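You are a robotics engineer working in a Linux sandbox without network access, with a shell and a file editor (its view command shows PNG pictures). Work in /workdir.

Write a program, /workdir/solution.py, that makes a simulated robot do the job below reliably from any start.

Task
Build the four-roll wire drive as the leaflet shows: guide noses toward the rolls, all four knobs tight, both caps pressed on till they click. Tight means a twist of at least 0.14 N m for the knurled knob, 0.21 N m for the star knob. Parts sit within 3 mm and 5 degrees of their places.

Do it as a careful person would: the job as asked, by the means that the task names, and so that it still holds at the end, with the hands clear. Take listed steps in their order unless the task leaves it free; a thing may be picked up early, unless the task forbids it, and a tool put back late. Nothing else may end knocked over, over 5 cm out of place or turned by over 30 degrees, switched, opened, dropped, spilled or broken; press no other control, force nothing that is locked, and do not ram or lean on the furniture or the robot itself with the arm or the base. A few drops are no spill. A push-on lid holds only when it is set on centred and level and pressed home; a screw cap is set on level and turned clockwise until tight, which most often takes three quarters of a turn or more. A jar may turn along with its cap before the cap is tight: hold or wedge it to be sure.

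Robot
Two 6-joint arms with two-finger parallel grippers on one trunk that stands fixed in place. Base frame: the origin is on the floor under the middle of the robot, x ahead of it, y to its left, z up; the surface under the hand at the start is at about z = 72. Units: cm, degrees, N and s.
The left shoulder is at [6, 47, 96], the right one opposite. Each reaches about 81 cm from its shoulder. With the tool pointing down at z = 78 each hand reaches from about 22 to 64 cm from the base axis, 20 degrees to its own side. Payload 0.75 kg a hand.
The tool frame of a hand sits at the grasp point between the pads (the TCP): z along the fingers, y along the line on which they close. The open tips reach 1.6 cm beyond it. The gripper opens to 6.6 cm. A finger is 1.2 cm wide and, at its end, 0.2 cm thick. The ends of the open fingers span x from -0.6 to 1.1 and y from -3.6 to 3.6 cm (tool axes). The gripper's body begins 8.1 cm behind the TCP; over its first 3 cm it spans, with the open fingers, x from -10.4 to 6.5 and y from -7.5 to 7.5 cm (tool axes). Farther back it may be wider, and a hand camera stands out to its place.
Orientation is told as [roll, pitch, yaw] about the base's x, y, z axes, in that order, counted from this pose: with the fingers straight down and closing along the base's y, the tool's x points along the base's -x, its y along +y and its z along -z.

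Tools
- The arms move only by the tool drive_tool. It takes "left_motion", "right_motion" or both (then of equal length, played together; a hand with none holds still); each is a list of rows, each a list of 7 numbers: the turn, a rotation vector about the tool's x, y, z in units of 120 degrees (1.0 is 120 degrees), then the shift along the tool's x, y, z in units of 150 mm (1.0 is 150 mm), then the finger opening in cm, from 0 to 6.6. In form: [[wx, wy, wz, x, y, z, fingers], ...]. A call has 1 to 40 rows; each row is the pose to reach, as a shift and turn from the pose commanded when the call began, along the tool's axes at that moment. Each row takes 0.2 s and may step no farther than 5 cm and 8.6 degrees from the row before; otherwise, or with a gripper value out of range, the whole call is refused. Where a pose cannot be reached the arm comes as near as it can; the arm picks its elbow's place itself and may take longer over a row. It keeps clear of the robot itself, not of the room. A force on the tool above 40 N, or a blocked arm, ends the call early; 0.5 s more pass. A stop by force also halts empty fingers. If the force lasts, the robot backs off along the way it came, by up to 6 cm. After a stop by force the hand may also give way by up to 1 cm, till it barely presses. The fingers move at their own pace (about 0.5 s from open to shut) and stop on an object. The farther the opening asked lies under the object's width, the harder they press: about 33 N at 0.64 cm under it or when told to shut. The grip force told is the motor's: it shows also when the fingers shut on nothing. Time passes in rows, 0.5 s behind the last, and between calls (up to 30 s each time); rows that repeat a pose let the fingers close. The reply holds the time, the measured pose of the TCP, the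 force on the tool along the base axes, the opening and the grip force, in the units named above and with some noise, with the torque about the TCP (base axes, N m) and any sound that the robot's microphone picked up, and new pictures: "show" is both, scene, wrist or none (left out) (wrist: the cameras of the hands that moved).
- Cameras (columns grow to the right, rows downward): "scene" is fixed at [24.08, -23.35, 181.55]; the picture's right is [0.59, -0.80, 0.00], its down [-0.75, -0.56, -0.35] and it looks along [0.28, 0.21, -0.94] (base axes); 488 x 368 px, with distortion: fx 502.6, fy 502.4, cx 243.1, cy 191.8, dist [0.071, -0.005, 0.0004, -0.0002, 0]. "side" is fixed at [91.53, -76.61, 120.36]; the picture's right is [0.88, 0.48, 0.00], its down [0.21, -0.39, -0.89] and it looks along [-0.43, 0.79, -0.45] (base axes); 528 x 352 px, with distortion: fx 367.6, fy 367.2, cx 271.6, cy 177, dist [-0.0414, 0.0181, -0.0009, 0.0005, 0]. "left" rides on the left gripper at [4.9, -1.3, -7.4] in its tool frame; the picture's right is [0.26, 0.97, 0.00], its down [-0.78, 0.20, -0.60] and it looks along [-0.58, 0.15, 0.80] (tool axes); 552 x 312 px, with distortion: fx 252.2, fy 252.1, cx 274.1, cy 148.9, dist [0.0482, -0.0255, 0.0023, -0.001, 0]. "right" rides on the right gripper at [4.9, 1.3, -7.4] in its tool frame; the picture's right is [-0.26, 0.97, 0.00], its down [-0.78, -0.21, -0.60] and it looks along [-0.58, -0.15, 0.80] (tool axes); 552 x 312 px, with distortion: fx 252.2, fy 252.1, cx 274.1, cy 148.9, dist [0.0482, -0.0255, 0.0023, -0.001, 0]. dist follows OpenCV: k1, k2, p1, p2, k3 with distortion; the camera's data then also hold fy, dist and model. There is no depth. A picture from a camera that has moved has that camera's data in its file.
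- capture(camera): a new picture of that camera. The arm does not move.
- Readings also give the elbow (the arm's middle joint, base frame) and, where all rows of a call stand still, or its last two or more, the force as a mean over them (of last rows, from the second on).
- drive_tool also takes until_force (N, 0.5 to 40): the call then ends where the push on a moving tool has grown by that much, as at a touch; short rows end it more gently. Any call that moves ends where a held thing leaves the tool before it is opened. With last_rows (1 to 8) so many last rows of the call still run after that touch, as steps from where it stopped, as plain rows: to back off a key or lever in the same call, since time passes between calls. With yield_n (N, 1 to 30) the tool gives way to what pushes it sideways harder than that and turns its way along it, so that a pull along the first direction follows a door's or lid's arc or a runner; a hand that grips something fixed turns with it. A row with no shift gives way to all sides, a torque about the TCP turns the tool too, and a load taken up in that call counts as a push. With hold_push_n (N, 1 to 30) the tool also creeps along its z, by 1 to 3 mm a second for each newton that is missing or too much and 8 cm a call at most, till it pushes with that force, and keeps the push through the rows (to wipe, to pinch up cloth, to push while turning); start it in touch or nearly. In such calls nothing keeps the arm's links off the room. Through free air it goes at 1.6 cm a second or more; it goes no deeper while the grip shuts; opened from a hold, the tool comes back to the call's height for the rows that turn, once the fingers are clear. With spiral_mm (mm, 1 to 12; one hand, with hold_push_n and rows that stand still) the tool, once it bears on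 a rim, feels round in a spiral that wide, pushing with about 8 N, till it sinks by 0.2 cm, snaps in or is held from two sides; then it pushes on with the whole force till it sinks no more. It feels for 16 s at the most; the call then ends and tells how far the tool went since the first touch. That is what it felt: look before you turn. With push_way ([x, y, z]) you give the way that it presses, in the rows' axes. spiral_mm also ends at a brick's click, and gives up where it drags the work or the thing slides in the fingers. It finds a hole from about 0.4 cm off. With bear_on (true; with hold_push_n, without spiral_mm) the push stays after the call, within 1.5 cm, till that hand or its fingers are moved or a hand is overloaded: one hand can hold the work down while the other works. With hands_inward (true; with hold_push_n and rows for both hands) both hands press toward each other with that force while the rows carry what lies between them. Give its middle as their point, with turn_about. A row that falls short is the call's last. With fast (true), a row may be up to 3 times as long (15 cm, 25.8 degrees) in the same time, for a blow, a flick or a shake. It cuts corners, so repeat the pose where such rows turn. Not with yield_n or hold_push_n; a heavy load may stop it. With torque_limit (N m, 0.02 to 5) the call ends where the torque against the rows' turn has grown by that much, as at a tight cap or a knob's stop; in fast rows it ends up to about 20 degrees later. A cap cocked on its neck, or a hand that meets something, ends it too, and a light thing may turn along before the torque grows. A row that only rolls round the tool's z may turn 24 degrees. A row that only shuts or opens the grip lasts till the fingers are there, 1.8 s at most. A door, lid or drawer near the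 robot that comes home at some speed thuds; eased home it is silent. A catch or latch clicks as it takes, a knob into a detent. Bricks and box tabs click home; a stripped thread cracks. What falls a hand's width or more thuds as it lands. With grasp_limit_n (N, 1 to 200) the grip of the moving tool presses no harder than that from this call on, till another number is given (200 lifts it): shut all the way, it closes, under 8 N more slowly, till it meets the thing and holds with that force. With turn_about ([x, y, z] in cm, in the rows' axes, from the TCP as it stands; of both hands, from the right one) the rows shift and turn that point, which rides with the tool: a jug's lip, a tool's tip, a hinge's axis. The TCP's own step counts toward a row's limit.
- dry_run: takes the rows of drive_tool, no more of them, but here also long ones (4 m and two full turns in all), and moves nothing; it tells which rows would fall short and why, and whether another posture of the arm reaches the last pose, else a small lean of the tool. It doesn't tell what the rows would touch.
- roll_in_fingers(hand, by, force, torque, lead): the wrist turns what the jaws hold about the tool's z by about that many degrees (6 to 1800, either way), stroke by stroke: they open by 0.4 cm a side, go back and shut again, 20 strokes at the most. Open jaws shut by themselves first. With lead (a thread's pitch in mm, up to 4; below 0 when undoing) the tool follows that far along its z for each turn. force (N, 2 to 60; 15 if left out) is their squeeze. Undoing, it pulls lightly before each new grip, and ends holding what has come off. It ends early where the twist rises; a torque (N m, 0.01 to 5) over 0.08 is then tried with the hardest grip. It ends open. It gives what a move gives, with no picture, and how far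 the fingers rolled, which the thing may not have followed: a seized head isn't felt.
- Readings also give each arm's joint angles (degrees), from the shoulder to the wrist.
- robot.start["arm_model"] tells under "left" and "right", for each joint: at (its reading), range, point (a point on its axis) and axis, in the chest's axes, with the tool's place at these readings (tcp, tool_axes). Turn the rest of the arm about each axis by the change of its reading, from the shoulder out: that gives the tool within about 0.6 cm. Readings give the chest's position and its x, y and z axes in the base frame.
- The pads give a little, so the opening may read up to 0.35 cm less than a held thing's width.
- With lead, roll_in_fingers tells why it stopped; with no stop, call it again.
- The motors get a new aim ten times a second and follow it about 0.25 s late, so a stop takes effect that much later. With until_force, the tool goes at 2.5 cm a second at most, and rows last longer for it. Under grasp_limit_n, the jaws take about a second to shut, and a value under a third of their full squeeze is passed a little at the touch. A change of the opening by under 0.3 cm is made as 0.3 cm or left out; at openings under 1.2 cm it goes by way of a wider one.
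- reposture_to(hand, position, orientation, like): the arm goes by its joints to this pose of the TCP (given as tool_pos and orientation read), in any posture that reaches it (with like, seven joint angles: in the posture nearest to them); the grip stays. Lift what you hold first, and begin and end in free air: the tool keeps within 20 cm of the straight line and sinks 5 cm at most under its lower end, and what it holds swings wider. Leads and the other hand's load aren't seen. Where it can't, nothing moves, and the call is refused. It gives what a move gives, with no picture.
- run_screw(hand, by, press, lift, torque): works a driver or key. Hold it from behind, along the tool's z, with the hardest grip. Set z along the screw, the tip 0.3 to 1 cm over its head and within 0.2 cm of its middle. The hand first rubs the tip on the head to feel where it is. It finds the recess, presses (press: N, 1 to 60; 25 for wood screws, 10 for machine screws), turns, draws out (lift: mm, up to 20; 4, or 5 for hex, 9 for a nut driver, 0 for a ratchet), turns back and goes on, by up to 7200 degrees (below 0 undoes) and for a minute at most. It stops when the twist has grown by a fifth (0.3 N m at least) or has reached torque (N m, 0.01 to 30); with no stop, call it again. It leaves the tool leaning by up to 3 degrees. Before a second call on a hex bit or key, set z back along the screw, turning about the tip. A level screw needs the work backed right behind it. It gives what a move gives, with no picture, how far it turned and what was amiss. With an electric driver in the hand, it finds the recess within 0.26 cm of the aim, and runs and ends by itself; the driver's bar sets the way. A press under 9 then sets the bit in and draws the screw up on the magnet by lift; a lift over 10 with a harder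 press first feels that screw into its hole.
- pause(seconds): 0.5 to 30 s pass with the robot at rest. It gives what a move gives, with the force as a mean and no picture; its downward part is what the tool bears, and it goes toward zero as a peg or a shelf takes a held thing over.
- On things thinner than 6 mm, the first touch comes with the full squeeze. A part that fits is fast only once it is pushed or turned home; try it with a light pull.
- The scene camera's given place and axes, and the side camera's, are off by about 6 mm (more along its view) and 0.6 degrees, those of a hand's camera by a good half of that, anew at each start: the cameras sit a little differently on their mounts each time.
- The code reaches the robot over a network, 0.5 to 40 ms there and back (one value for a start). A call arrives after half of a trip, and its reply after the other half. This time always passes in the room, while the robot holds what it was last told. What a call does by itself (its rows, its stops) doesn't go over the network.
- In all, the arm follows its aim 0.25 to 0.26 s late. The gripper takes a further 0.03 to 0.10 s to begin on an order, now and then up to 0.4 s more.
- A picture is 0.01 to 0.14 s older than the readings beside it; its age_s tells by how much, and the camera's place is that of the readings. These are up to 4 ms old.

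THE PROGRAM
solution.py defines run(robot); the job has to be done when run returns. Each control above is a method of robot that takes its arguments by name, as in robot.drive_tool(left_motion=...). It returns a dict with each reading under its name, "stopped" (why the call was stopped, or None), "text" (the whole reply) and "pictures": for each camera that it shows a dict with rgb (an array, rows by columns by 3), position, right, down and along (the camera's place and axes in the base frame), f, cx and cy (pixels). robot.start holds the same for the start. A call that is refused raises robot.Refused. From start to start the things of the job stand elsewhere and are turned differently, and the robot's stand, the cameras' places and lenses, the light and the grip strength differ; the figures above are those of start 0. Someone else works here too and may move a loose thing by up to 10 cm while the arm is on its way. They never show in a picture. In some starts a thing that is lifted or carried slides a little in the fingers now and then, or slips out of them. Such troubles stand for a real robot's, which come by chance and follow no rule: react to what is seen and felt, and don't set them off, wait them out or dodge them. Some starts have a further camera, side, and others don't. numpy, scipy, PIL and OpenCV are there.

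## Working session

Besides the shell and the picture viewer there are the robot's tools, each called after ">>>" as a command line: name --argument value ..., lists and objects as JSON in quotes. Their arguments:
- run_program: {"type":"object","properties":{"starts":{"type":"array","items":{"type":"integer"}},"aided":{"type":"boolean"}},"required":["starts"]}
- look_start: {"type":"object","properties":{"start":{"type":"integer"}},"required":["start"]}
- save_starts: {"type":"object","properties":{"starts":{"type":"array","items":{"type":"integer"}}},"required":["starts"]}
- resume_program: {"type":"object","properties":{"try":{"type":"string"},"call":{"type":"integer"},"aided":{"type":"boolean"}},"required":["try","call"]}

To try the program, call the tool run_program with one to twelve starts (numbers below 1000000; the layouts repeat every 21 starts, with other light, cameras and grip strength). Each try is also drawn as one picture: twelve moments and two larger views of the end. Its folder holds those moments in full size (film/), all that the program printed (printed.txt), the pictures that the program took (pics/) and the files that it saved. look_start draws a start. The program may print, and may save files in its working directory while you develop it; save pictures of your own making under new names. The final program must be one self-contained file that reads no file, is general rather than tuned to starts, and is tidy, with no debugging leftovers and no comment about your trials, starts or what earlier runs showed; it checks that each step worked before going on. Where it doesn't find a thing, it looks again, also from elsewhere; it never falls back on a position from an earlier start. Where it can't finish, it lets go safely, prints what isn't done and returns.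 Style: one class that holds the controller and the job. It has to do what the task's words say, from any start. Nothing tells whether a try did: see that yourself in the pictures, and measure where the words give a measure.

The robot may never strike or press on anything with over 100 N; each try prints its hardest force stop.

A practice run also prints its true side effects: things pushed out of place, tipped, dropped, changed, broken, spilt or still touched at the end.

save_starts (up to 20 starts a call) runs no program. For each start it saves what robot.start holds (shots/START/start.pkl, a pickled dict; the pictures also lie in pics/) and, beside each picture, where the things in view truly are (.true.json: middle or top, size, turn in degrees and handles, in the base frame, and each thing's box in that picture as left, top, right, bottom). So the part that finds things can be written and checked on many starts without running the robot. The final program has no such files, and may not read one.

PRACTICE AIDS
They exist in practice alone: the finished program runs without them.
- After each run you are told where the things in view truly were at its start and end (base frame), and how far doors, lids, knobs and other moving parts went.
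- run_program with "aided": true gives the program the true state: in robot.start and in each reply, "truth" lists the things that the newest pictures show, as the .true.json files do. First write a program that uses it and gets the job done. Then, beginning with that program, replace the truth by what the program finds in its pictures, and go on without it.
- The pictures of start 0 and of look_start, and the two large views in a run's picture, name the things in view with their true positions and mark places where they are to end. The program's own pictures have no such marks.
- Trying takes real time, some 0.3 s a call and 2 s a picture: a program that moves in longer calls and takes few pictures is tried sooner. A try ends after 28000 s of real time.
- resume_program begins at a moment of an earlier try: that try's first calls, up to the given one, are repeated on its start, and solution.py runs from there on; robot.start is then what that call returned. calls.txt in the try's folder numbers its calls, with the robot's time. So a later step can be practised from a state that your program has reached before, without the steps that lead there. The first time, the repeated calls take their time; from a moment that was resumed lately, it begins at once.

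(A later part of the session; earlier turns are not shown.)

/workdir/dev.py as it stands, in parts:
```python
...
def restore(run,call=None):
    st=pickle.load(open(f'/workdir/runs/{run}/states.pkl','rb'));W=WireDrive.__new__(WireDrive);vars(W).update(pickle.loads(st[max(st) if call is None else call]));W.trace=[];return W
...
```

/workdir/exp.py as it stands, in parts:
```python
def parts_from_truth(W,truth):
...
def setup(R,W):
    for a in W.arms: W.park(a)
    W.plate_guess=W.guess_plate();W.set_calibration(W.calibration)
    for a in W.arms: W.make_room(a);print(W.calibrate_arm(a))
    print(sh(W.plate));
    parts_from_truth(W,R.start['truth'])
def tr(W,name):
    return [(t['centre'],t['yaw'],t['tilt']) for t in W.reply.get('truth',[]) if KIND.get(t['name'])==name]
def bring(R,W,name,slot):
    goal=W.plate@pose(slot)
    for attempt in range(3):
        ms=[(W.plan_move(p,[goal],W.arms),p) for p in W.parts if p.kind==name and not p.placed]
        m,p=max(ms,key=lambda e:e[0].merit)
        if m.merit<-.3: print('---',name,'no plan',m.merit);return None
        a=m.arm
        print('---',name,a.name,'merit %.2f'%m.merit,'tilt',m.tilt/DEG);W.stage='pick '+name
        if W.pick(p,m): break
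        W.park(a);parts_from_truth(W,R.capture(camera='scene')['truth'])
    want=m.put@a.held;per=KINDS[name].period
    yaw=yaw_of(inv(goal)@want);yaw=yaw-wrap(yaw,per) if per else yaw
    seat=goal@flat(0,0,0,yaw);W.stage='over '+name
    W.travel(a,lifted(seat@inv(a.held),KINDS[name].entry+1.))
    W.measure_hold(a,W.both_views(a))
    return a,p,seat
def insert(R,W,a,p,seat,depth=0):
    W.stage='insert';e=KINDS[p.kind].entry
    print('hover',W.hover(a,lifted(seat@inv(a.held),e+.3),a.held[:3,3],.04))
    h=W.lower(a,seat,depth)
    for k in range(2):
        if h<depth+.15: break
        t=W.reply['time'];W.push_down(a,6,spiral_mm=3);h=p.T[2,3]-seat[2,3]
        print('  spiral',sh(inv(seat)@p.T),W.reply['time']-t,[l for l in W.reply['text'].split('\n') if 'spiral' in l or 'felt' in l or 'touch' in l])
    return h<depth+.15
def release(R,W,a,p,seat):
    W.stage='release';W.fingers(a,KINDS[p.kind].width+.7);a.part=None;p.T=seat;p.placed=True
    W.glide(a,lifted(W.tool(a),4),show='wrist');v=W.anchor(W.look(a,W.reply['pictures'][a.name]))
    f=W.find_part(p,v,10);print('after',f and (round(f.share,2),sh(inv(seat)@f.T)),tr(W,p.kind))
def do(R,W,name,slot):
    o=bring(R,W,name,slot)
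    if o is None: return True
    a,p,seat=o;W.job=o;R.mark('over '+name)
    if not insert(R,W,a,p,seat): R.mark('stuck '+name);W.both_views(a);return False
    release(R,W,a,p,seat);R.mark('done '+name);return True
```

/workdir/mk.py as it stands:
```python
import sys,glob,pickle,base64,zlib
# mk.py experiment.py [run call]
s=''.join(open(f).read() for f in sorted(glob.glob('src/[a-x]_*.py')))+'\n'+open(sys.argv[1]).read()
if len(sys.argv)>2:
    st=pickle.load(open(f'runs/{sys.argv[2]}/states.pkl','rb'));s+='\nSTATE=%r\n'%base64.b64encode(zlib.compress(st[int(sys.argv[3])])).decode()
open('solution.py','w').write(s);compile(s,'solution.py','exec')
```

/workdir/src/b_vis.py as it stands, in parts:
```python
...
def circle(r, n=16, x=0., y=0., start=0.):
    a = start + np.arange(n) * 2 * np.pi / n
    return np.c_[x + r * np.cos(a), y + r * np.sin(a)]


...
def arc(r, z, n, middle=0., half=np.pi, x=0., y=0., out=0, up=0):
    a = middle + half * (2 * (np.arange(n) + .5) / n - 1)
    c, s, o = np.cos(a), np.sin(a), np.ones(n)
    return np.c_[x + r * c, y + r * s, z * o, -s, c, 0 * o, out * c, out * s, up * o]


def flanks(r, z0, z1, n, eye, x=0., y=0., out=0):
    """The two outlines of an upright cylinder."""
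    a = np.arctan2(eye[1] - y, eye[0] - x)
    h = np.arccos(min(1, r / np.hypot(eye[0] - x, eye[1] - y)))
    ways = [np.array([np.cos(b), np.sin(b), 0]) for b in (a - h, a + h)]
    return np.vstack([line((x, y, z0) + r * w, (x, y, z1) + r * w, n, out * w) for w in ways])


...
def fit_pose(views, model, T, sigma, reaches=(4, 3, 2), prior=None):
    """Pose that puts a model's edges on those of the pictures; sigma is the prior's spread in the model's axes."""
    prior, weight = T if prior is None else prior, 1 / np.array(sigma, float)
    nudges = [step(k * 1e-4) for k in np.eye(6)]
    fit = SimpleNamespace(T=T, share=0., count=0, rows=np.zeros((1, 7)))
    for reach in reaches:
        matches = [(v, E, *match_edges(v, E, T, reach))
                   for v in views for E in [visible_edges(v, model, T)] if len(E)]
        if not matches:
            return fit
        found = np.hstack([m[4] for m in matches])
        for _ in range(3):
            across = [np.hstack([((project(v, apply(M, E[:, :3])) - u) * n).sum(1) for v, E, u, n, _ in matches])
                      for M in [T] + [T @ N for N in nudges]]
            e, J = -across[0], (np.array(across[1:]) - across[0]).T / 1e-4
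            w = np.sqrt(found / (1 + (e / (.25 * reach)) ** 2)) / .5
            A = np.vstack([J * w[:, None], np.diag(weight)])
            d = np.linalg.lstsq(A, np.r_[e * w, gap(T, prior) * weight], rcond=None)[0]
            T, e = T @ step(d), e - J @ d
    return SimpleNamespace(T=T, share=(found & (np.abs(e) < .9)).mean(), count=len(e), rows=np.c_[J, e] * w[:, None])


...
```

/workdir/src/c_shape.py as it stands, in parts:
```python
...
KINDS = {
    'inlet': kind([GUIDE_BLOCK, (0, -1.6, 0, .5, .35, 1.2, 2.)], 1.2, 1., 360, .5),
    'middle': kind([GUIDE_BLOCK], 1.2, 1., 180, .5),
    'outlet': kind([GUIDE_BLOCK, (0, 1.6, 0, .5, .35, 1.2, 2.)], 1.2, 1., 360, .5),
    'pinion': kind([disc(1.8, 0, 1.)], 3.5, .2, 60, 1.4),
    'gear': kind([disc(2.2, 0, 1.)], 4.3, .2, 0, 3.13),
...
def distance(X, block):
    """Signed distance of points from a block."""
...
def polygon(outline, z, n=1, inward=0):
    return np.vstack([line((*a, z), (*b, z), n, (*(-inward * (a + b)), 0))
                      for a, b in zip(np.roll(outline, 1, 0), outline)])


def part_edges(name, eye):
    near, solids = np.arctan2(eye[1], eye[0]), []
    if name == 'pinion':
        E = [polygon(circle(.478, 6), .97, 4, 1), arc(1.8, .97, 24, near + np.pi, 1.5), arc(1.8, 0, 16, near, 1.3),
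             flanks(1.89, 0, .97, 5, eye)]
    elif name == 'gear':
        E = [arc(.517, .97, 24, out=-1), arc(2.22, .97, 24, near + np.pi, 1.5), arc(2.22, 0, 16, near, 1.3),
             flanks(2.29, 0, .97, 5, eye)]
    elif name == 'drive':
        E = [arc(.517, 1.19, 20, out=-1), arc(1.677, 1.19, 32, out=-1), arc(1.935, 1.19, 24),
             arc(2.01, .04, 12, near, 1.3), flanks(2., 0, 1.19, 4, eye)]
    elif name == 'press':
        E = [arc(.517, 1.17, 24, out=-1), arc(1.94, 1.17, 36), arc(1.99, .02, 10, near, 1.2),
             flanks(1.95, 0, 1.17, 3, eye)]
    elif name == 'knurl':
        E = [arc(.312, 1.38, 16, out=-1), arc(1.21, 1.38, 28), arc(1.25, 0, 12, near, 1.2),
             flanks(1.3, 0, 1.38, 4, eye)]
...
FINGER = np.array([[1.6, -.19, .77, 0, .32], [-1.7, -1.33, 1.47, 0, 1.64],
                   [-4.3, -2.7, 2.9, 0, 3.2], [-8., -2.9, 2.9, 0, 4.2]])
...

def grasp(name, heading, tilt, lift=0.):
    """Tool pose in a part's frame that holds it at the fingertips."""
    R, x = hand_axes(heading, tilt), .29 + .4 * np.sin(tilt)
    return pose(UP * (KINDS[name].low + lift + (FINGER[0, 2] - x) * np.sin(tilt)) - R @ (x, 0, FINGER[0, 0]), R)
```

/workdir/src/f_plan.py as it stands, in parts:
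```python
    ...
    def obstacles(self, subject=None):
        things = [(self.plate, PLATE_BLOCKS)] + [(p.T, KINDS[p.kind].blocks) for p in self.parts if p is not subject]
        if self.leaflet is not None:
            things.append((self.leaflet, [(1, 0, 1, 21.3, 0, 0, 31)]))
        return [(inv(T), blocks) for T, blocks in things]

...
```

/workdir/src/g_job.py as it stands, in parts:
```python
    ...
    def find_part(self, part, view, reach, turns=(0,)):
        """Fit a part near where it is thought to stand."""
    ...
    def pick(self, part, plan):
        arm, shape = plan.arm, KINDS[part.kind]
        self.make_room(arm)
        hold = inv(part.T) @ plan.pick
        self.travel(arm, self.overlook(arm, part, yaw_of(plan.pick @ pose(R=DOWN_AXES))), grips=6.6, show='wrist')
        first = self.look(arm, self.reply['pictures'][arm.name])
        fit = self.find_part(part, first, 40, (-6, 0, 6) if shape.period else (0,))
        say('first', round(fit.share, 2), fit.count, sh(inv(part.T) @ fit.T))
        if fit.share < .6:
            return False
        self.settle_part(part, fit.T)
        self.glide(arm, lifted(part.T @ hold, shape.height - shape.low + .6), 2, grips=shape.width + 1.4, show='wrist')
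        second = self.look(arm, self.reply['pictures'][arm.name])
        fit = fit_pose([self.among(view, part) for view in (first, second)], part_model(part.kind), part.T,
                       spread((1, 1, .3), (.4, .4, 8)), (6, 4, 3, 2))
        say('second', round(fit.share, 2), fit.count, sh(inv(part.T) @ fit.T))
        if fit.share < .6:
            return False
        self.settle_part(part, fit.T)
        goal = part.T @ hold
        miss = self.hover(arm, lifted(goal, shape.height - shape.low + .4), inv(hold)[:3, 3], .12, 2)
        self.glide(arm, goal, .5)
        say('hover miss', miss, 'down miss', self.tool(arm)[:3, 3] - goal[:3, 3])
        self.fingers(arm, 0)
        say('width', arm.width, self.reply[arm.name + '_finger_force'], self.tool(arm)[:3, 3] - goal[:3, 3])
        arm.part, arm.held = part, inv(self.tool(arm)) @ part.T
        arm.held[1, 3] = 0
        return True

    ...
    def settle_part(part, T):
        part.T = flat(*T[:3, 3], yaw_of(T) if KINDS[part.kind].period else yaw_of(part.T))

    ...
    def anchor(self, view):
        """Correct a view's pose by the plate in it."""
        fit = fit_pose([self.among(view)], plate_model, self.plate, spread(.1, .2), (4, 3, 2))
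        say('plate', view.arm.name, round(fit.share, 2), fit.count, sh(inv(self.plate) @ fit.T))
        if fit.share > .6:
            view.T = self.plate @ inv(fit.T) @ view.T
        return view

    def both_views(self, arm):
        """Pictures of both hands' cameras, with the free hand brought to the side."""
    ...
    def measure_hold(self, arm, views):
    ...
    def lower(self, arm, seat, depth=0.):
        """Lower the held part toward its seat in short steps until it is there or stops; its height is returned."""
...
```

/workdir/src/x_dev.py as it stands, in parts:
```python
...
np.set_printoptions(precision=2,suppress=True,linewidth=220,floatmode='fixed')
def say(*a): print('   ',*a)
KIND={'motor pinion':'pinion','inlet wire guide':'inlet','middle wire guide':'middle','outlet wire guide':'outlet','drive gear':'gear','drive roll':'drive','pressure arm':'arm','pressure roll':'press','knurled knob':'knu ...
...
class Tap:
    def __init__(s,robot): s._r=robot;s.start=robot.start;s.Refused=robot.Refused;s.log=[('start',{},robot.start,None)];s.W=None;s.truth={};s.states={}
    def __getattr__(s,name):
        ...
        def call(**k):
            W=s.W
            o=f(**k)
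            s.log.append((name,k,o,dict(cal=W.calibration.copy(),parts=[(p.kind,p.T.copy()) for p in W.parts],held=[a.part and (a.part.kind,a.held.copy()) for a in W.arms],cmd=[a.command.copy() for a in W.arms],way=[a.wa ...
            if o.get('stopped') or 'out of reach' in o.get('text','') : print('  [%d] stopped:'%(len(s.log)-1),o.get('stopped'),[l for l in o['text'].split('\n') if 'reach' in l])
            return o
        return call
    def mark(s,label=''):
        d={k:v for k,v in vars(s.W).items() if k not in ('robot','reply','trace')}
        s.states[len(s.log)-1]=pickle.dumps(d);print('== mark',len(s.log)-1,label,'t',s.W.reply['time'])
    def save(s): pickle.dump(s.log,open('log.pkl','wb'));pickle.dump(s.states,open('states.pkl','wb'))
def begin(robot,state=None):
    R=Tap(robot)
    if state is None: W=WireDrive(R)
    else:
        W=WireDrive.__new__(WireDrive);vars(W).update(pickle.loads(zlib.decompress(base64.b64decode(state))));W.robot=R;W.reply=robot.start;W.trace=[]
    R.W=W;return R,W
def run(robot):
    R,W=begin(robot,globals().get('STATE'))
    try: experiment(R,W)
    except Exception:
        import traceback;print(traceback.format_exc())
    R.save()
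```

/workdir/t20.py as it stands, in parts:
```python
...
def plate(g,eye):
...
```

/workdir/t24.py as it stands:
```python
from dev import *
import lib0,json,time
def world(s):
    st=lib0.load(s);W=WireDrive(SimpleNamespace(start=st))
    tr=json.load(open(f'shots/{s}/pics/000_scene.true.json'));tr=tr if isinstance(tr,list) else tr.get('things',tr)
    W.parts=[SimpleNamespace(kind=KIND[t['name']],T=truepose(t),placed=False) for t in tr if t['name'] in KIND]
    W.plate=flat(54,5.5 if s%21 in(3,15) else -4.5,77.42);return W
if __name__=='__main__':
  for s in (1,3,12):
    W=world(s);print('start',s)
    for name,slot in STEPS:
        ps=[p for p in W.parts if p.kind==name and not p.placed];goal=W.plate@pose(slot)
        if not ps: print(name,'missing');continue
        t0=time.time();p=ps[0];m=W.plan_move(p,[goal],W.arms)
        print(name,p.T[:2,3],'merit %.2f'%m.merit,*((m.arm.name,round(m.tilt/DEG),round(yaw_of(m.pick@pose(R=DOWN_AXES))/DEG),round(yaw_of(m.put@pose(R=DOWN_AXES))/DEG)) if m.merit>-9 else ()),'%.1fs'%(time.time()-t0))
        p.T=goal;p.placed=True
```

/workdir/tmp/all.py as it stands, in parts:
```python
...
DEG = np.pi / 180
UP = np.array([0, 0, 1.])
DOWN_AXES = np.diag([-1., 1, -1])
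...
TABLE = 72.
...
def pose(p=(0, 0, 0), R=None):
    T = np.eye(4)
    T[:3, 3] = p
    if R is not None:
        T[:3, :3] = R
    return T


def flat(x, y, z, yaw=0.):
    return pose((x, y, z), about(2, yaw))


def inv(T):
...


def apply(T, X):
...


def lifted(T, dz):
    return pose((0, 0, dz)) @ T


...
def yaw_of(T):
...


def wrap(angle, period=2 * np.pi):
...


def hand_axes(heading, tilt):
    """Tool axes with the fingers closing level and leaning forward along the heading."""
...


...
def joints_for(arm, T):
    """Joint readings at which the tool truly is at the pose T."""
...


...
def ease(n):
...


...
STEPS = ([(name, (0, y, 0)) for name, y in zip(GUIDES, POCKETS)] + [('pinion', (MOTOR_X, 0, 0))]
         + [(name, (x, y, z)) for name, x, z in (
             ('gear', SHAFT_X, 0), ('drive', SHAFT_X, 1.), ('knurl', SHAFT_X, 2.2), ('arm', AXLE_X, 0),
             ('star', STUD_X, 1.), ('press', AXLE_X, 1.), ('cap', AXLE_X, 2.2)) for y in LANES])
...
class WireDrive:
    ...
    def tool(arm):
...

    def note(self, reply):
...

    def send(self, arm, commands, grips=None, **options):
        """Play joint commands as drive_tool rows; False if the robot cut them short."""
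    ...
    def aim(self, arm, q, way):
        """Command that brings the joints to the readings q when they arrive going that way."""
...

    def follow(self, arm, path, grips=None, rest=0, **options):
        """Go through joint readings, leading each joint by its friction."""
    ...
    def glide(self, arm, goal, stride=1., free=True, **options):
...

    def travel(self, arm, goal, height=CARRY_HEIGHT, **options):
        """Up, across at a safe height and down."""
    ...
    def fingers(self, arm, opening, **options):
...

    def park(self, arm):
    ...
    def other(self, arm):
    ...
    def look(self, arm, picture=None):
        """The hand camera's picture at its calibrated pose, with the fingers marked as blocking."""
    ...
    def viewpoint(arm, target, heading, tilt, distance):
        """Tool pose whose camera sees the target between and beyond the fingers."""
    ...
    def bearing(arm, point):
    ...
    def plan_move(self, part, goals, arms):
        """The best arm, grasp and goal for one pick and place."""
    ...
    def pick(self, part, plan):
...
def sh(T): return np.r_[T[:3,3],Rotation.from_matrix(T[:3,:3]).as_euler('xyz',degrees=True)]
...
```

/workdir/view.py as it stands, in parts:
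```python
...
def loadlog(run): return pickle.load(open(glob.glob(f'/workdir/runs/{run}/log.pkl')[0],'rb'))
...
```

View /workdir/tmp/a.png

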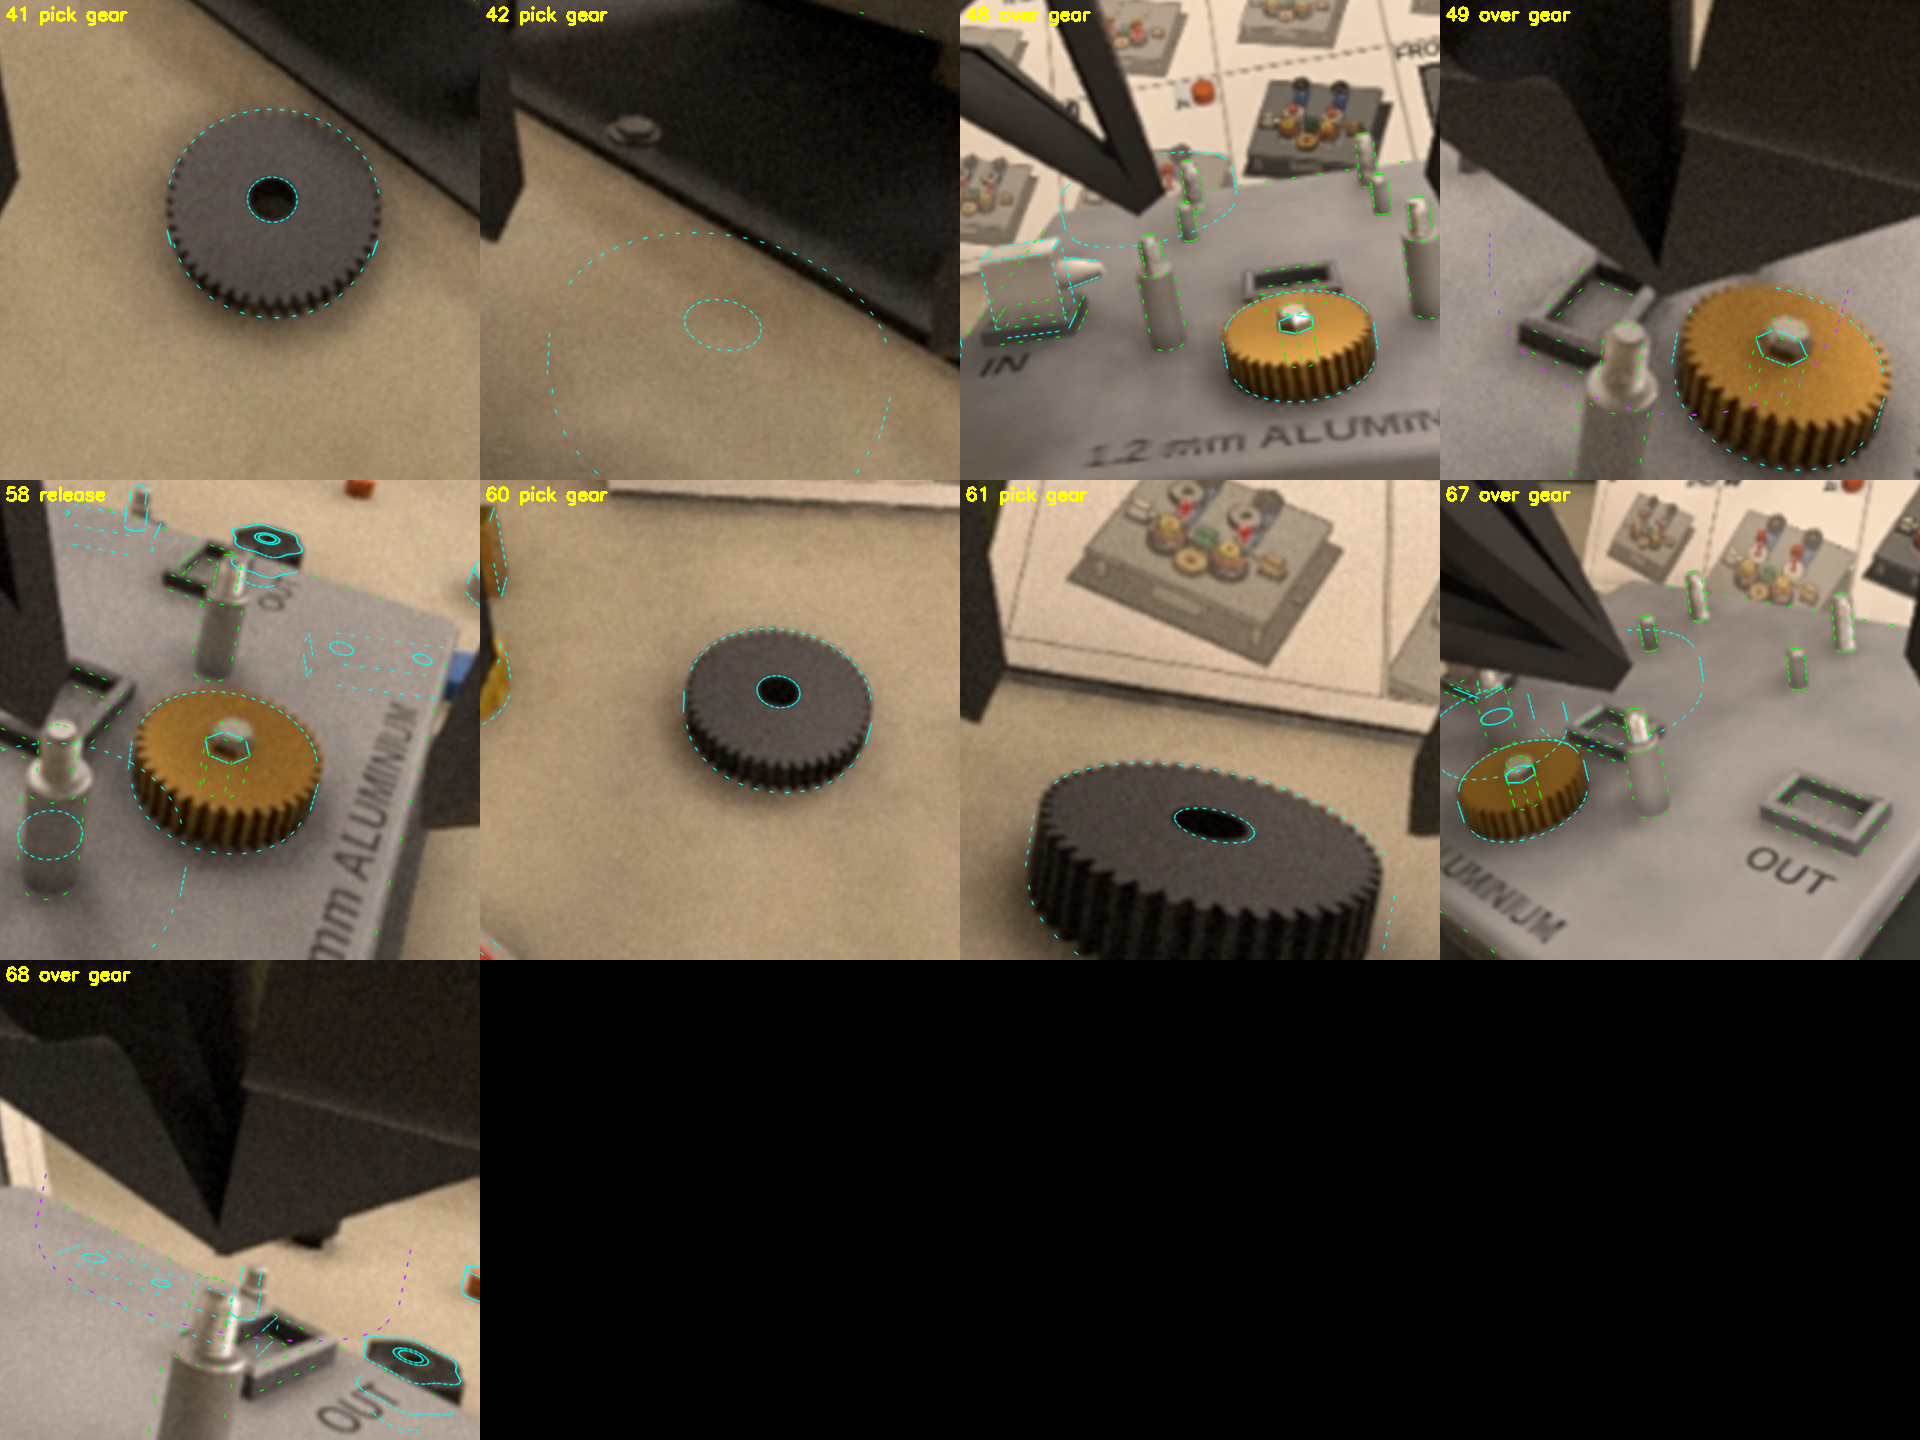

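```bash
cd /workdir && cat exp.py > exp2.py; cat >> exp2.py <<'EOF'
def experiment(R,W):
    W.note(R.start);a=W.left;a.command=np.array(CMD);a.grip=5.7;W.right.parked=True
    R.capture(camera='left')
    for g in (5.0,4.6,4.3,4.0,3.7,3.4):
        W.fingers(a,g,show='wrist');print(g,a.width,W.reply['left_finger_force'],W.reply['left_tool_pos'],tr(W,'gear'))
EOF
python - <<'EOF'
from dev import *
L=loadlog('012_start1');open('exp2.py','a').write('CMD=%r\n'%L[65][3]['cmd'][0].tolist())
print([ (k,sh(T)) for k,T in L[65][3]['parts'] if k=='gear'])
W=restore('012_start1',58);W.note(L[64][2]);print(sh(W.tool(W.left)@pose(R=DOWN_AXES)))
EOF
python mk.py exp2.py 012_start1 58; sed -n 60,85p runs/012_start1/calls.txt
```

```text
[('gear', array([ 52.62,  -1.37,  77.42,   0.00,   0.00, -52.22])), ('gear', array([63.25, 12.75, 72.20,  0.00,  0.00, 19.65]))]
[ 62.52  12.97  74.11   0.30 -48.28 -10.53]
60 184.6 s drive_tool
61 185.9 s drive_tool
62 187.2 s drive_tool
63 192.1 s drive_tool
64 196.9 s drive_tool
65 196.9 s capture
66 199.7 s drive_tool
67 202.2 s drive_tool
68 204.7 s drive_tool
69 207.2 s drive_tool
70 208.3 s drive_tool
71 209.6 s drive_tool
72 213.0 s drive_tool
73 214.3 s drive_tool
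74 216.0 s drive_tool
75 220.9 s drive_tool
76 226.2 s drive_tool
77 229.4 s drive_tool
78 231.9 s drive_tool
79 234.5 s drive_tool
80 235.8 s drive_tool
81 237.1 s drive_tool
82 243.6 s drive_tool
83 247.8 s drive_tool
84 247.8 s capture
85 250.4 s drive_tool
```

```bash
cd /workdir && python - <<'EOF'
s=open('src/x_dev.py').read()
s=s.replace("s.log=[('start',{},robot.start,None)]","s.log=[('old',{},{},None)]*globals().get('CALL0',0)+[('start',{},robot.start,None)]")
s=s.replace("            o=f(**k)\n","            s.states.setdefault(len(s.log)-1,s.state())\n            o=f(**k)\n")
s=s.replace("""    def mark(s,label=''):
        d={k:v for k,v in vars(s.W).items() if k not in ('robot','reply','trace')}
        s.states[len(s.log)-1]=pickle.dumps(d);""","""    def state(s): return pickle.dumps({k:v for k,v in vars(s.W).items() if k not in ('robot','reply','trace')})
    def mark(s,label=''):
        s.states[len(s.log)-1]=s.state();""")
s=s.replace("    R.save()","    R.mark('end');R.save()")
s=s.replace("def say(*a): print('   ',*a)","def say(*a): print('   [%d]'%(len(TAP.log)-1) if 'TAP' in globals() else '',*a)")
s=s.replace("    R=Tap(robot)\n","    R=globals()['TAP']=Tap(robot)\n")
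open('src/x_dev.py','w').write(s)
s=open('mk.py').read()
s=s.replace(".decode()\n",".decode()+'CALL0=%s\\n'%sys.argv[-1]\n")
open('mk.py','w').write(s)
EOF
python mk.py exp2.py 012_start1 58 80
```

```text
(no output)
```

>>> resume_program --try "012_start1" --call 80 --aided true

```text
start 1: the program ran to its end; ended at 241 s after 7 calls; force stops 1, the hardest at 50 N; side effects: none; picture: runs/013_start1/film.png
truly, at the start (base frame, cm): motor pinion middle [41.4, 8.5, 72.5], turned -122.0 degrees; inlet wire guide middle [47.3, 25.6, 73.3], turned -117.0 degrees; middle wire guide middle [60.6, 30.2, 73.3], turned -117.0 degrees; outlet wire guide middle [66.7, 23.1, 73.3], turned -84.0 degrees; drive gear middle [49.9, 10.0, 72.5], turned -122.0 degrees; drive roll middle [43.2, 18.1, 72.6], turned -63.0 degrees; pressure arm middle [47.0, -19.7, 73.5], turned -68.0 degrees; pressure roll middle [35.5, -19.2, 72.6], turned -80.0 degrees; drive gear middle [62.7, 13.2, 72.5], turned -70.0 degrees; drive roll middle [54.3, 19.3, 72.6], turned -70.0 degrees; pressure arm middle [64.7, -21.9, 73.5], turned -74.0 degrees; pressure roll middle [44.2, -29.6, 72.6], turned -91.0 degrees; knurled knob middle [62.6, 21.3, 72.7], turned -111.0 degrees; star knob middle [55.2, -23.8, 73.0], turned -91.0 degrees; axle cap middle [58.3, -38.9, 72.7], turned -80.0 degrees; knurled knob middle [46.9, 32.0, 72.7], turned -106.0 degrees
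truly, at the end (base frame, cm): motor pinion middle [50.3, -4.5, 78.0], turned -150.0 degrees; inlet wire guide middle [54.0, 2.8, 78.8], turned -90.0 degrees; middle wire guide middle [60.6, 30.2, 73.3], turned -117.0 degrees; outlet wire guide middle [66.7, 23.1, 73.3], turned -84.0 degrees; drive gear middle [48.3, 15.7, 72.5], turned -123.0 degrees; drive roll middle [43.2, 18.1, 72.6], turned -63.0 degrees; pressure arm middle [47.0, -19.7, 73.5], turned -68.0 degrees; pressure roll middle [35.5, -19.2, 72.6], turned -80.0 degrees; drive gear middle [62.7, 13.2, 72.5], turned -70.0 degrees; drive roll middle [54.3, 19.3, 72.6], turned -70.0 degrees; pressure arm middle [64.7, -21.9, 73.5], turned -74.0 degrees; pressure roll middle [44.2, -29.6, 72.6], turned -91.0 degrees; knurled knob middle [62.6, 21.3, 72.7], turned -111.0 degrees; star knob middle [55.2, -23.8, 73.0], turned -91.0 degrees; axle cap middle [58.3, -38.9, 72.7], turned -80.0 degrees; knurled knob middle [46.9, 32.0, 72.7], turned -106.0 degrees
5.0 4.99 0.2 [62.82, 12.79, 75.64] [([48.3, 15.7, 72.5], -123.0, 0), ([62.7, 13.2, 72.5], -70.0, 0)]
4.6 4.59 0.0 [62.82, 12.71, 75.64] [([48.3, 15.7, 72.5], -123.0, 0), ([62.7, 13.2, 72.5], -70.0, 0)]
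4.3 4.29 0.1 [62.85, 12.82, 75.51] [([48.3, 15.7, 72.5], -123.0, 0), ([62.7, 13.2, 72.5], -70.0, 0)]
4.0 3.99 0.1 [62.87, 12.82, 75.52] [([48.3, 15.7, 72.5], -123.0, 0), ([62.7, 13.2, 72.5], -70.0, 0)]
3.7 3.69 0.1 [62.95, 12.85, 75.58] [([48.3, 15.7, 72.5], -123.0, 0), ([62.7, 13.2, 72.5], -70.0, 0)]
3.4 3.39 0.0 [62.91, 12.77, 75.58] [([48.3, 15.7, 72.5], -123.0, 0), ([62.7, 13.2, 72.5], -70.0, 0)]
== mark 87 end t 240.6
```

```bash
cd /workdir && cat exp.py > exp2.py; cat >> exp2.py <<'EOF'
def experiment(R,W):
    p=[p for p in W.parts if p.kind=='gear'][1];m=W.plan_move(p,[W.plate@pose(STEPS[5][1])],W.arms);a=m.arm;print(m.tilt/DEG,a.name)
    real=W.fingers
    def slow(arm,g):
        R.capture(camera='left')
        b=W.right;pt=p.T[:3,3]
        W.travel(b,W.viewpoint(b,pt+(0,0,0),W.bearing(b,pt)+10*DEG,30*DEG,30),grips=6.6,rest=1,show='wrist')
        R.mark('down')
        for g in (4.9,4.6,4.3,4.0,3.7,3.4):
            real(a,g,show='wrist');print(g,a.width,W.reply['left_finger_force'],W.reply['left_tool_pos'],tr(W,'gear'))
    W.fingers=slow;R.state=lambda:pickle.dumps({k:v for k,v in vars(W).items() if k not in ('robot','reply','fingers')})
    W.pick(p,m)
EOF
python mk.py exp2.py 012_start1 39 55
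```

```text
(no output)
```

>>> resume_program --try "012_start1" --call 55 --aided true

```text
start 1: the program ran to its end; ended at 205 s after 14 calls; force stops 0; side effects: none; picture: runs/014_start1/film.png
truly, at the start (base frame, cm): motor pinion middle [41.4, 8.5, 72.5], turned -122.0 degrees; inlet wire guide middle [47.3, 25.6, 73.3], turned -117.0 degrees; middle wire guide middle [60.6, 30.2, 73.3], turned -117.0 degrees; outlet wire guide middle [66.7, 23.1, 73.3], turned -84.0 degrees; drive gear middle [49.9, 10.0, 72.5], turned -122.0 degrees; drive roll middle [43.2, 18.1, 72.6], turned -63.0 degrees; pressure arm middle [47.0, -19.7, 73.5], turned -68.0 degrees; pressure roll middle [35.5, -19.2, 72.6], turned -80.0 degrees; drive gear middle [62.7, 13.2, 72.5], turned -70.0 degrees; drive roll middle [54.3, 19.3, 72.6], turned -70.0 degrees; pressure arm middle [64.7, -21.9, 73.5], turned -74.0 degrees; pressure roll middle [44.2, -29.6, 72.6], turned -91.0 degrees; knurled knob middle [62.6, 21.3, 72.7], turned -111.0 degrees; star knob middle [55.2, -23.8, 73.0], turned -91.0 degrees; axle cap middle [58.3, -38.9, 72.7], turned -80.0 degrees; knurled knob middle [46.9, 32.0, 72.7], turned -106.0 degrees
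truly, at the end (base frame, cm): motor pinion middle [51.5, -3.6, 78.8], turned -146.0 degrees; inlet wire guide middle [54.0, 2.9, 78.8], turned -90.0 degrees; middle wire guide middle [60.6, 30.2, 73.3], turned -117.0 degrees; outlet wire guide middle [66.7, 23.1, 73.3], turned -84.0 degrees; drive gear middle [49.9, 10.0, 72.5], turned -122.0 degrees; drive roll middle [43.2, 18.1, 72.6], turned -63.0 degrees; pressure arm middle [47.0, -19.7, 73.5], turned -68.0 degrees; pressure roll middle [35.5, -19.2, 72.6], turned -80.0 degrees; drive gear middle [57.0, 11.5, 72.5], turned -72.0 degrees; drive roll middle [54.3, 19.3, 72.6], turned -70.0 degrees; pressure arm middle [64.7, -21.9, 73.5], turned -74.0 degrees; pressure roll middle [44.2, -29.6, 72.6], turned -91.0 degrees; knurled knob middle [62.6, 21.3, 72.7], turned -111.0 degrees; star knob middle [55.2, -23.8, 73.0], turned -91.0 degrees; axle cap middle [58.3, -38.9, 72.7], turned -80.0 degrees; knurled knob middle [46.9, 32.0, 72.7], turned -106.0 degrees
48.0 left
   [57] first 1.0 74 [-0.01  0.09  0.09  0.11  0.14  0.18]
   [58] second 0.65 148 [-0.03  0.01  0.04 -0.13 -0.29 -1.26]
   [61] hover miss [ 0.22 -0.74  0.32] down miss [ 0.15 -0.69  0.14]
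== mark 63 down t 198.8
4.9 4.85 0.0 [62.78, 12.63, 74.39] [([49.9, 10.0, 72.5], -122.0, 0), ([57.0, 11.5, 72.5], -72.0, 0)]
4.6 4.55 0.2 [62.81, 12.6, 74.43] [([49.9, 10.0, 72.5], -122.0, 0), ([57.0, 11.5, 72.5], -72.0, 0)]
4.3 4.25 0.0 [62.8, 12.6, 74.42] [([49.9, 10.0, 72.5], -122.0, 0), ([57.0, 11.5, 72.5], -72.0, 0)]
4.0 3.95 0.1 [62.78, 12.6, 74.37] [([49.9, 10.0, 72.5], -122.0, 0), ([57.0, 11.5, 72.5], -72.0, 0)]
3.7 3.65 0.0 [62.84, 12.55, 74.39] [([49.9, 10.0, 72.5], -122.0, 0), ([57.0, 11.5, 72.5], -72.0, 0)]
3.4 3.35 0.1 [62.83, 12.55, 74.38] [([49.9, 10.0, 72.5], -122.0, 0), ([57.0, 11.5, 72.5], -72.0, 0)]
   [69] width 3.35 0.1 [ 0.19 -0.71  0.13]
== mark 69 end t 204.6
```

```bash
cd /workdir && python - <<'EOF'
s=open('src/b_vis.py').read()
s=s.replace('''    return SimpleNamespace(T=T, share=(found & (np.abs(e) < .9)).mean(), count=len(e), rows=np.c_[J, e] * w[:, None])
''','''    good = np.split(found & (np.abs(e) < .9), np.cumsum([len(m[1]) for m in matches])[:-1])
    return SimpleNamespace(T=T, share=min((g.sum() + 1) / (len(g) + 2) for g in good), count=len(e),
                           rows=np.c_[J, e] * w[:, None])
''')
open('src/b_vis.py','w').write(s)
s=open('src/c_shape.py').read()
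old=s[s.index("    if name == 'pinion':"):s.index("    elif name == 'drive':")]
s=s.replace(old,'''    if name in ('pinion', 'gear'):
        r, bore = (1.8, polygon(circle(.478, 6), .97, 4, 1)) if name == 'pinion' else (2.2, arc(.517, .97, 24, out=-1))
        E = [bore, flanks(r + .08, 0, .97, 5, eye)]
        if np.linalg.norm(eye) > 14:  # from here on the teeth blur into a rim
            E += [arc(r, .97, 20, near + np.pi, 1.5), arc(r, 0, 16, near, 1.3)]
''')
old=s[s.index("def grasp("):]
s=s.replace(old,'''def grasp(name, heading, tilt):
    """Tool pose in a part's frame that holds it at the fingertips, whose lowest corner lies near its axis."""
    R, behind = hand_axes(heading, tilt), np.interp(tilt / DEG, (0, 15, 30, 48), (.48, .25, .05, -.15))
    corner = np.array([-behind * np.cos(heading), -behind * np.sin(heading), KINDS[name].low])
    return pose(corner - R @ (FINGER[0, 2], 0, FINGER[0, 0]), R)
''')
open('src/c_shape.py','w').write(s)
s=open('src/f_plan.py').read()
s+='''
    def free_spots(self, part):
        """Places on the table between the robot and the plate with room for a part and the fingers."""
        spots = np.array([(x, y, TABLE) for x in np.arange(31, 46, 2.) for y in np.arange(-20, 21, 2.)])
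        room = np.min([distance(apply(frame, spots + .1 * UP), block)
                       for frame, blocks in self.obstacles(part) for block in blocks], 0)
        return spots[room > (9 if part.kind == 'arm' else 5)]

    def plan_relay(self, part, goal):
        """First leg of a move in two legs, by way of a free place on the table."""
        home, spots, options = part.T, self.free_spots(part), []
        turns = range(-180, 180, 30) if KINDS[part.kind].period > 2 else (0, 20, 40) if part.kind == 'pinion' else (0,)
        for y in (0, -8, 8):
            spot = spots[np.linalg.norm(spots[:, :2] - (38, y), axis=1).argmin()]
            for turn in turns:
                part.T = flat(*spot, turn * DEG)
                options.append((self.plan_move(part, [goal], self.arms).merit, part.T))
        part.T, best = home, SimpleNamespace(merit=-9)
        for onward, T in sorted(options, key=lambda option: -option[0]):
            if onward > best.merit + .05:
                plan = self.plan_move(part, [T], self.arms)
                plan.merit = min(plan.merit, onward)
                best = max(best, plan, key=lambda p: p.merit)
        return best
'''
open('src/f_plan.py','w').write(s)
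s=open('src/g_job.py').read()
s=s.replace('''        arm.part, arm.held = part, inv(self.tool(arm)) @ part.T
''','''        if abs(arm.width - shape.width + .13) > .3:
            self.fingers(arm, shape.width + 1.4)
            return False
        arm.part, arm.held = part, inv(self.tool(arm)) @ part.T
''')
s+='''
    def let_go(self, arm):
        """Take the load off the arm, open a little and rise."""
        part, arm.way = arm.part, np.zeros(6)
        self.send(arm, [self.aim(arm, arm.q, 0)] * 4, [0, 0] + [KINDS[part.kind].width + .7] * 2)
        arm.part = None
        self.glide(arm, lifted(self.tool(arm), KINDS[part.kind].height + 1.5))

    def put_down(self, arm, T):
        part = arm.part
        self.travel(arm, lifted(T @ inv(arm.held), .9))
        self.lower(arm, T, -.5)
        self.let_go(arm)
        self.settle_part(part, flat(*part.T[:2, 3], T[2, 3], yaw_of(part.T)))
'''
s=s.replace('''        part, arm.way = arm.part, np.zeros(6)
        self.send(arm, [self.aim(arm, arm.q, 0)] * 4, [0, 0] + [KINDS[part.kind].width + .7] * 2)
        arm.part = None
''','''        part, arm.part, arm.way = arm.part, None, np.zeros(6)
        self.send(arm, [self.aim(arm, arm.q, 0)] * 4, [0, 0] + [KINDS[part.kind].width + .7] * 2)
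''')
open('src/g_job.py','w').write(s)
s=open('exp.py').read()
old=s[s.index("def bring("):s.index("def insert(")]
s=s.replace(old,'''def fetch(R,W,p,m):
    W.stage='pick '+p.kind
    if W.pick(p,m): return True
    print('pick failed');W.park(m.arm);parts_from_truth(W,R.capture(camera='scene')['truth'])
def seat_for(a,m,goal):
    want=m.put@a.held;per=KINDS[a.part.kind].period
    yaw=yaw_of(inv(goal)@want);yaw=yaw-wrap(yaw,per) if per else yaw
    return goal@flat(0,0,0,yaw)
def bring(R,W,name,slot):
    goal=W.plate@pose(slot)
    for attempt in range(5):
        ps=[p for p in W.parts if p.kind==name and not p.placed]
        if not ps:
            parts_from_truth(W,R.capture(camera='scene')['truth']+R.capture(camera='right')['truth']);continue
        m,p=max([(W.plan_move(p,[goal],W.arms),p) for p in ps],key=lambda e:e[0].merit)
        if m.merit<.3:
            r,rp=max([(W.plan_relay(p,goal),p) for p in ps],key=lambda e:e[0].merit)
            if r.merit>m.merit+.15:
                print('--- relay',name,r.arm.name,'merit %.2f'%r.merit,m.merit,'tilt',r.tilt/DEG,sh(r.goal))
                if fetch(R,W,rp,r): W.stage='relay';W.put_down(r.arm,seat_for(r.arm,r,r.goal))
                continue
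        if m.merit<-.3: print('---',name,'no plan',m.merit);return None
        a=m.arm
        print('---',name,a.name,'merit %.2f'%m.merit,'tilt',m.tilt/DEG)
        if fetch(R,W,p,m): break
    else: return None
    seat=seat_for(a,m,goal);W.stage='over '+name
    W.travel(a,lifted(seat@inv(a.held),KINDS[name].entry+1.))
    if not W.measure_hold(a,W.both_views(a)) and a.width<.5: raise RuntimeError('lost')
    return a,p,seat
''')
old=s[s.index("def release("):s.index("def do(")]
s=s.replace(old,'''def release(R,W,a,p,seat):
    W.stage='release';W.let_go(a);p.T=seat;p.placed=True
    v=W.anchor(W.look(W.other(a)))
    f=W.find_part(p,v,10);print('after',f and (round(f.share,2),sh(inv(seat)@f.T)),tr(W,p.kind))
def strokes(R,W,a,p,seat,n,half):
    W.stage='turn';axis=seat[:3,3];w=KINDS[p.kind].width;T0=W.tool(a);z0=p.T[2,3]
    def at(ang,dz=0): return joints_for(a,pose(axis+UP*dz)@flat(0,0,0,ang*DEG)@pose(-axis)@T0)
    cur=0
    for k in range(n):
        W.follow(a,[at(x,-.1) for x in cur+(-half-cur)*ease(8)]);e=[0,0,0]
        print('stroke',k,sh(inv(seat)@p.T),W.reply[a.name+'_torque'],W.reply[a.name+'_force'],a.width,tr(W,p.kind),[l for l in W.reply['text'].split('\\n') if 'sound' in l.lower() or 'hear' in l])
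        W.fingers(a,w+.8);W.follow(a,[at(x) for x in -half+2*half*ease(8)]);cur=half;W.fingers(a,0)
''')
s=s.replace('''    if not insert(R,W,a,p,seat): R.mark''','''    if name in('knurl','star'):
        insert(R,W,a,p,seat,.4);R.mark('on thread');strokes(R,W,a,p,seat,12,25);R.mark('turned')
    elif not insert(R,W,a,p,seat): R.mark''')
open('exp.py','w').write(s)
EOF
cat exp.py > exp2.py; cat >> exp2.py <<'EOF'
def experiment(R,W):
    setup(R,W)
    for name,slot in STEPS[:9]:
        if not do(R,W,name,slot): break
EOF
python mk.py exp2.py; cat > t32.py <<'EOF'
from t24 import *
for s in (1,3):
    W=world(s);print('start',s)
    for name,slot in STEPS:
        ps=[p for p in W.parts if p.kind==name and not p.placed];goal=W.plate@pose(slot)
        if not ps: print(name,'missing');continue
        t0=time.time();m,p=max([(W.plan_move(p,[goal],W.arms),p) for p in ps],key=lambda e:e[0].merit)
        print(name,p.T[:2,3],'merit %.2f'%m.merit,*((m.arm.name,round(m.tilt/DEG),round(yaw_of(m.pick@pose(R=DOWN_AXES))/DEG),round(yaw_of(m.put@pose(R=DOWN_AXES))/DEG)) if m.merit>-9 else ()),'%.1fs'%(time.time()-t0))
        if m.merit<.3:
            m=W.plan_relay(p,goal);print('    relay %.2f'%m.merit,*((m.arm.name,round(m.tilt/DEG),sh(m.goal)) if m.merit>-9 else ()),'%.1fs'%(time.time()-t0))
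        p.T=goal;p.placed=True
EOF
python t32.py
```

```text
start 1
inlet [47.60 26.18] merit 1.00 left 30 -117 -90 0.0s
middle [60.60 30.20] merit -1.57 left 6 -117 -90 0.0s
    relay 1.00 left 24 [  37.00   -8.00   72.00    0.00    0.00 -120.00] 1.1s
outlet [66.77 22.45] merit -9.00 0.0s
    relay -9.00 1.3s
pinion [41.40  8.50] merit 1.00 right 30 48 20 0.1s
gear [62.70 13.20] merit 0.64 left 36 -50 -90 0.2s
gear [49.90 10.00] merit -0.13 left 42 -110 -70 0.1s
    relay 1.04 left 18 [37.00 -8.00 72.00  0.00  0.00  0.00] 0.5s
drive [43.20 18.10] merit 1.00 left 30 -140 -70 0.2s
drive [54.30 19.30] merit 0.36 left 48 -100 -30 0.1s
knurl [62.60 21.30] merit 1.04 left 24 -20 -50 0.1s
knurl [46.90 32.00] merit 0.94 left 42 80 -50 0.1s
arm [ 61.38 -22.85] merit 0.84 right 36 86 70 0.2s
arm [ 43.80 -20.99] merit 0.99 right 18 92 70 0.1s
star [ 55.20 -23.80] merit -0.21 right 48 59 60 0.0s
    relay -0.20 right 0 [37.00  0.00 72.00  0.00  0.00  0.00] 0.2s
star missing
press [ 44.20 -29.60] merit 0.73 right 30 -80 20 0.2s
press [ 35.50 -19.20] merit 1.06 right 18 -60 0 0.1s
cap [ 58.30 -38.90] merit 1.00 right 30 110 40 0.1s
cap missing
start 3
inlet [50.20 38.48] merit -9.00 0.0s
    relay 1.05 left 0 [ 37.00   0.00  72.00   0.00   0.00 -60.00] 1.5s
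middle [42.70 24.80] merit 0.93 left 36 -73 -90 0.0s
outlet [72.95 35.75] merit -9.00 0.0s
    relay -9.00 1.3s
pinion [33.60 13.10] merit 1.09 left 12 -96 0 0.1s
gear [51.50 19.40] merit 1.07 left 6 -90 -80 0.2s
gear [59.70 20.10] merit 1.03 left 24 -50 -80 0.1s
drive [51.60 29.00] merit 1.07 left 6 -20 -10 0.1s
drive [37.40 23.60] merit 1.01 left 18 -140 -70 0.1s
knurl [65.10 33.20] merit 1.10 left 12 -10 -40 0.1s
knurl [46.40 45.10] merit 1.06 left 18 100 -40 0.1s
arm [45.99 -9.96] merit 0.08 left 36 -49 -40 0.2s
    relay 1.05 right 0 [ 35.00   2.00  72.00   0.00   0.00 -30.00] 4.1s
arm [ 57.19 -11.74] merit 0.60 right 42 79 70 0.1s
star [ 64.20 -18.90] merit -1.71 right 18 11 60 0.0s
    relay 0.96 right 24 [33.00 -4.00 72.00  0.00  0.00  0.00] 0.2s
star missing
press [38.60 -8.60] merit 1.02 left 24 -60 0 0.2s
press [ 55.20 -19.10] merit 0.26 right 36 100 30 0.1s
    relay 0.73 right 0 [37.00 -8.00 72.00  0.00  0.00  0.00] 0.6s
cap [ 62.80 -24.40] merit -0.78 right 48 -30 50 0.1s
    relay 1.07 right 12 [37.00  0.00 72.00  0.00  0.00  0.00] 0.4s
cap missing
```

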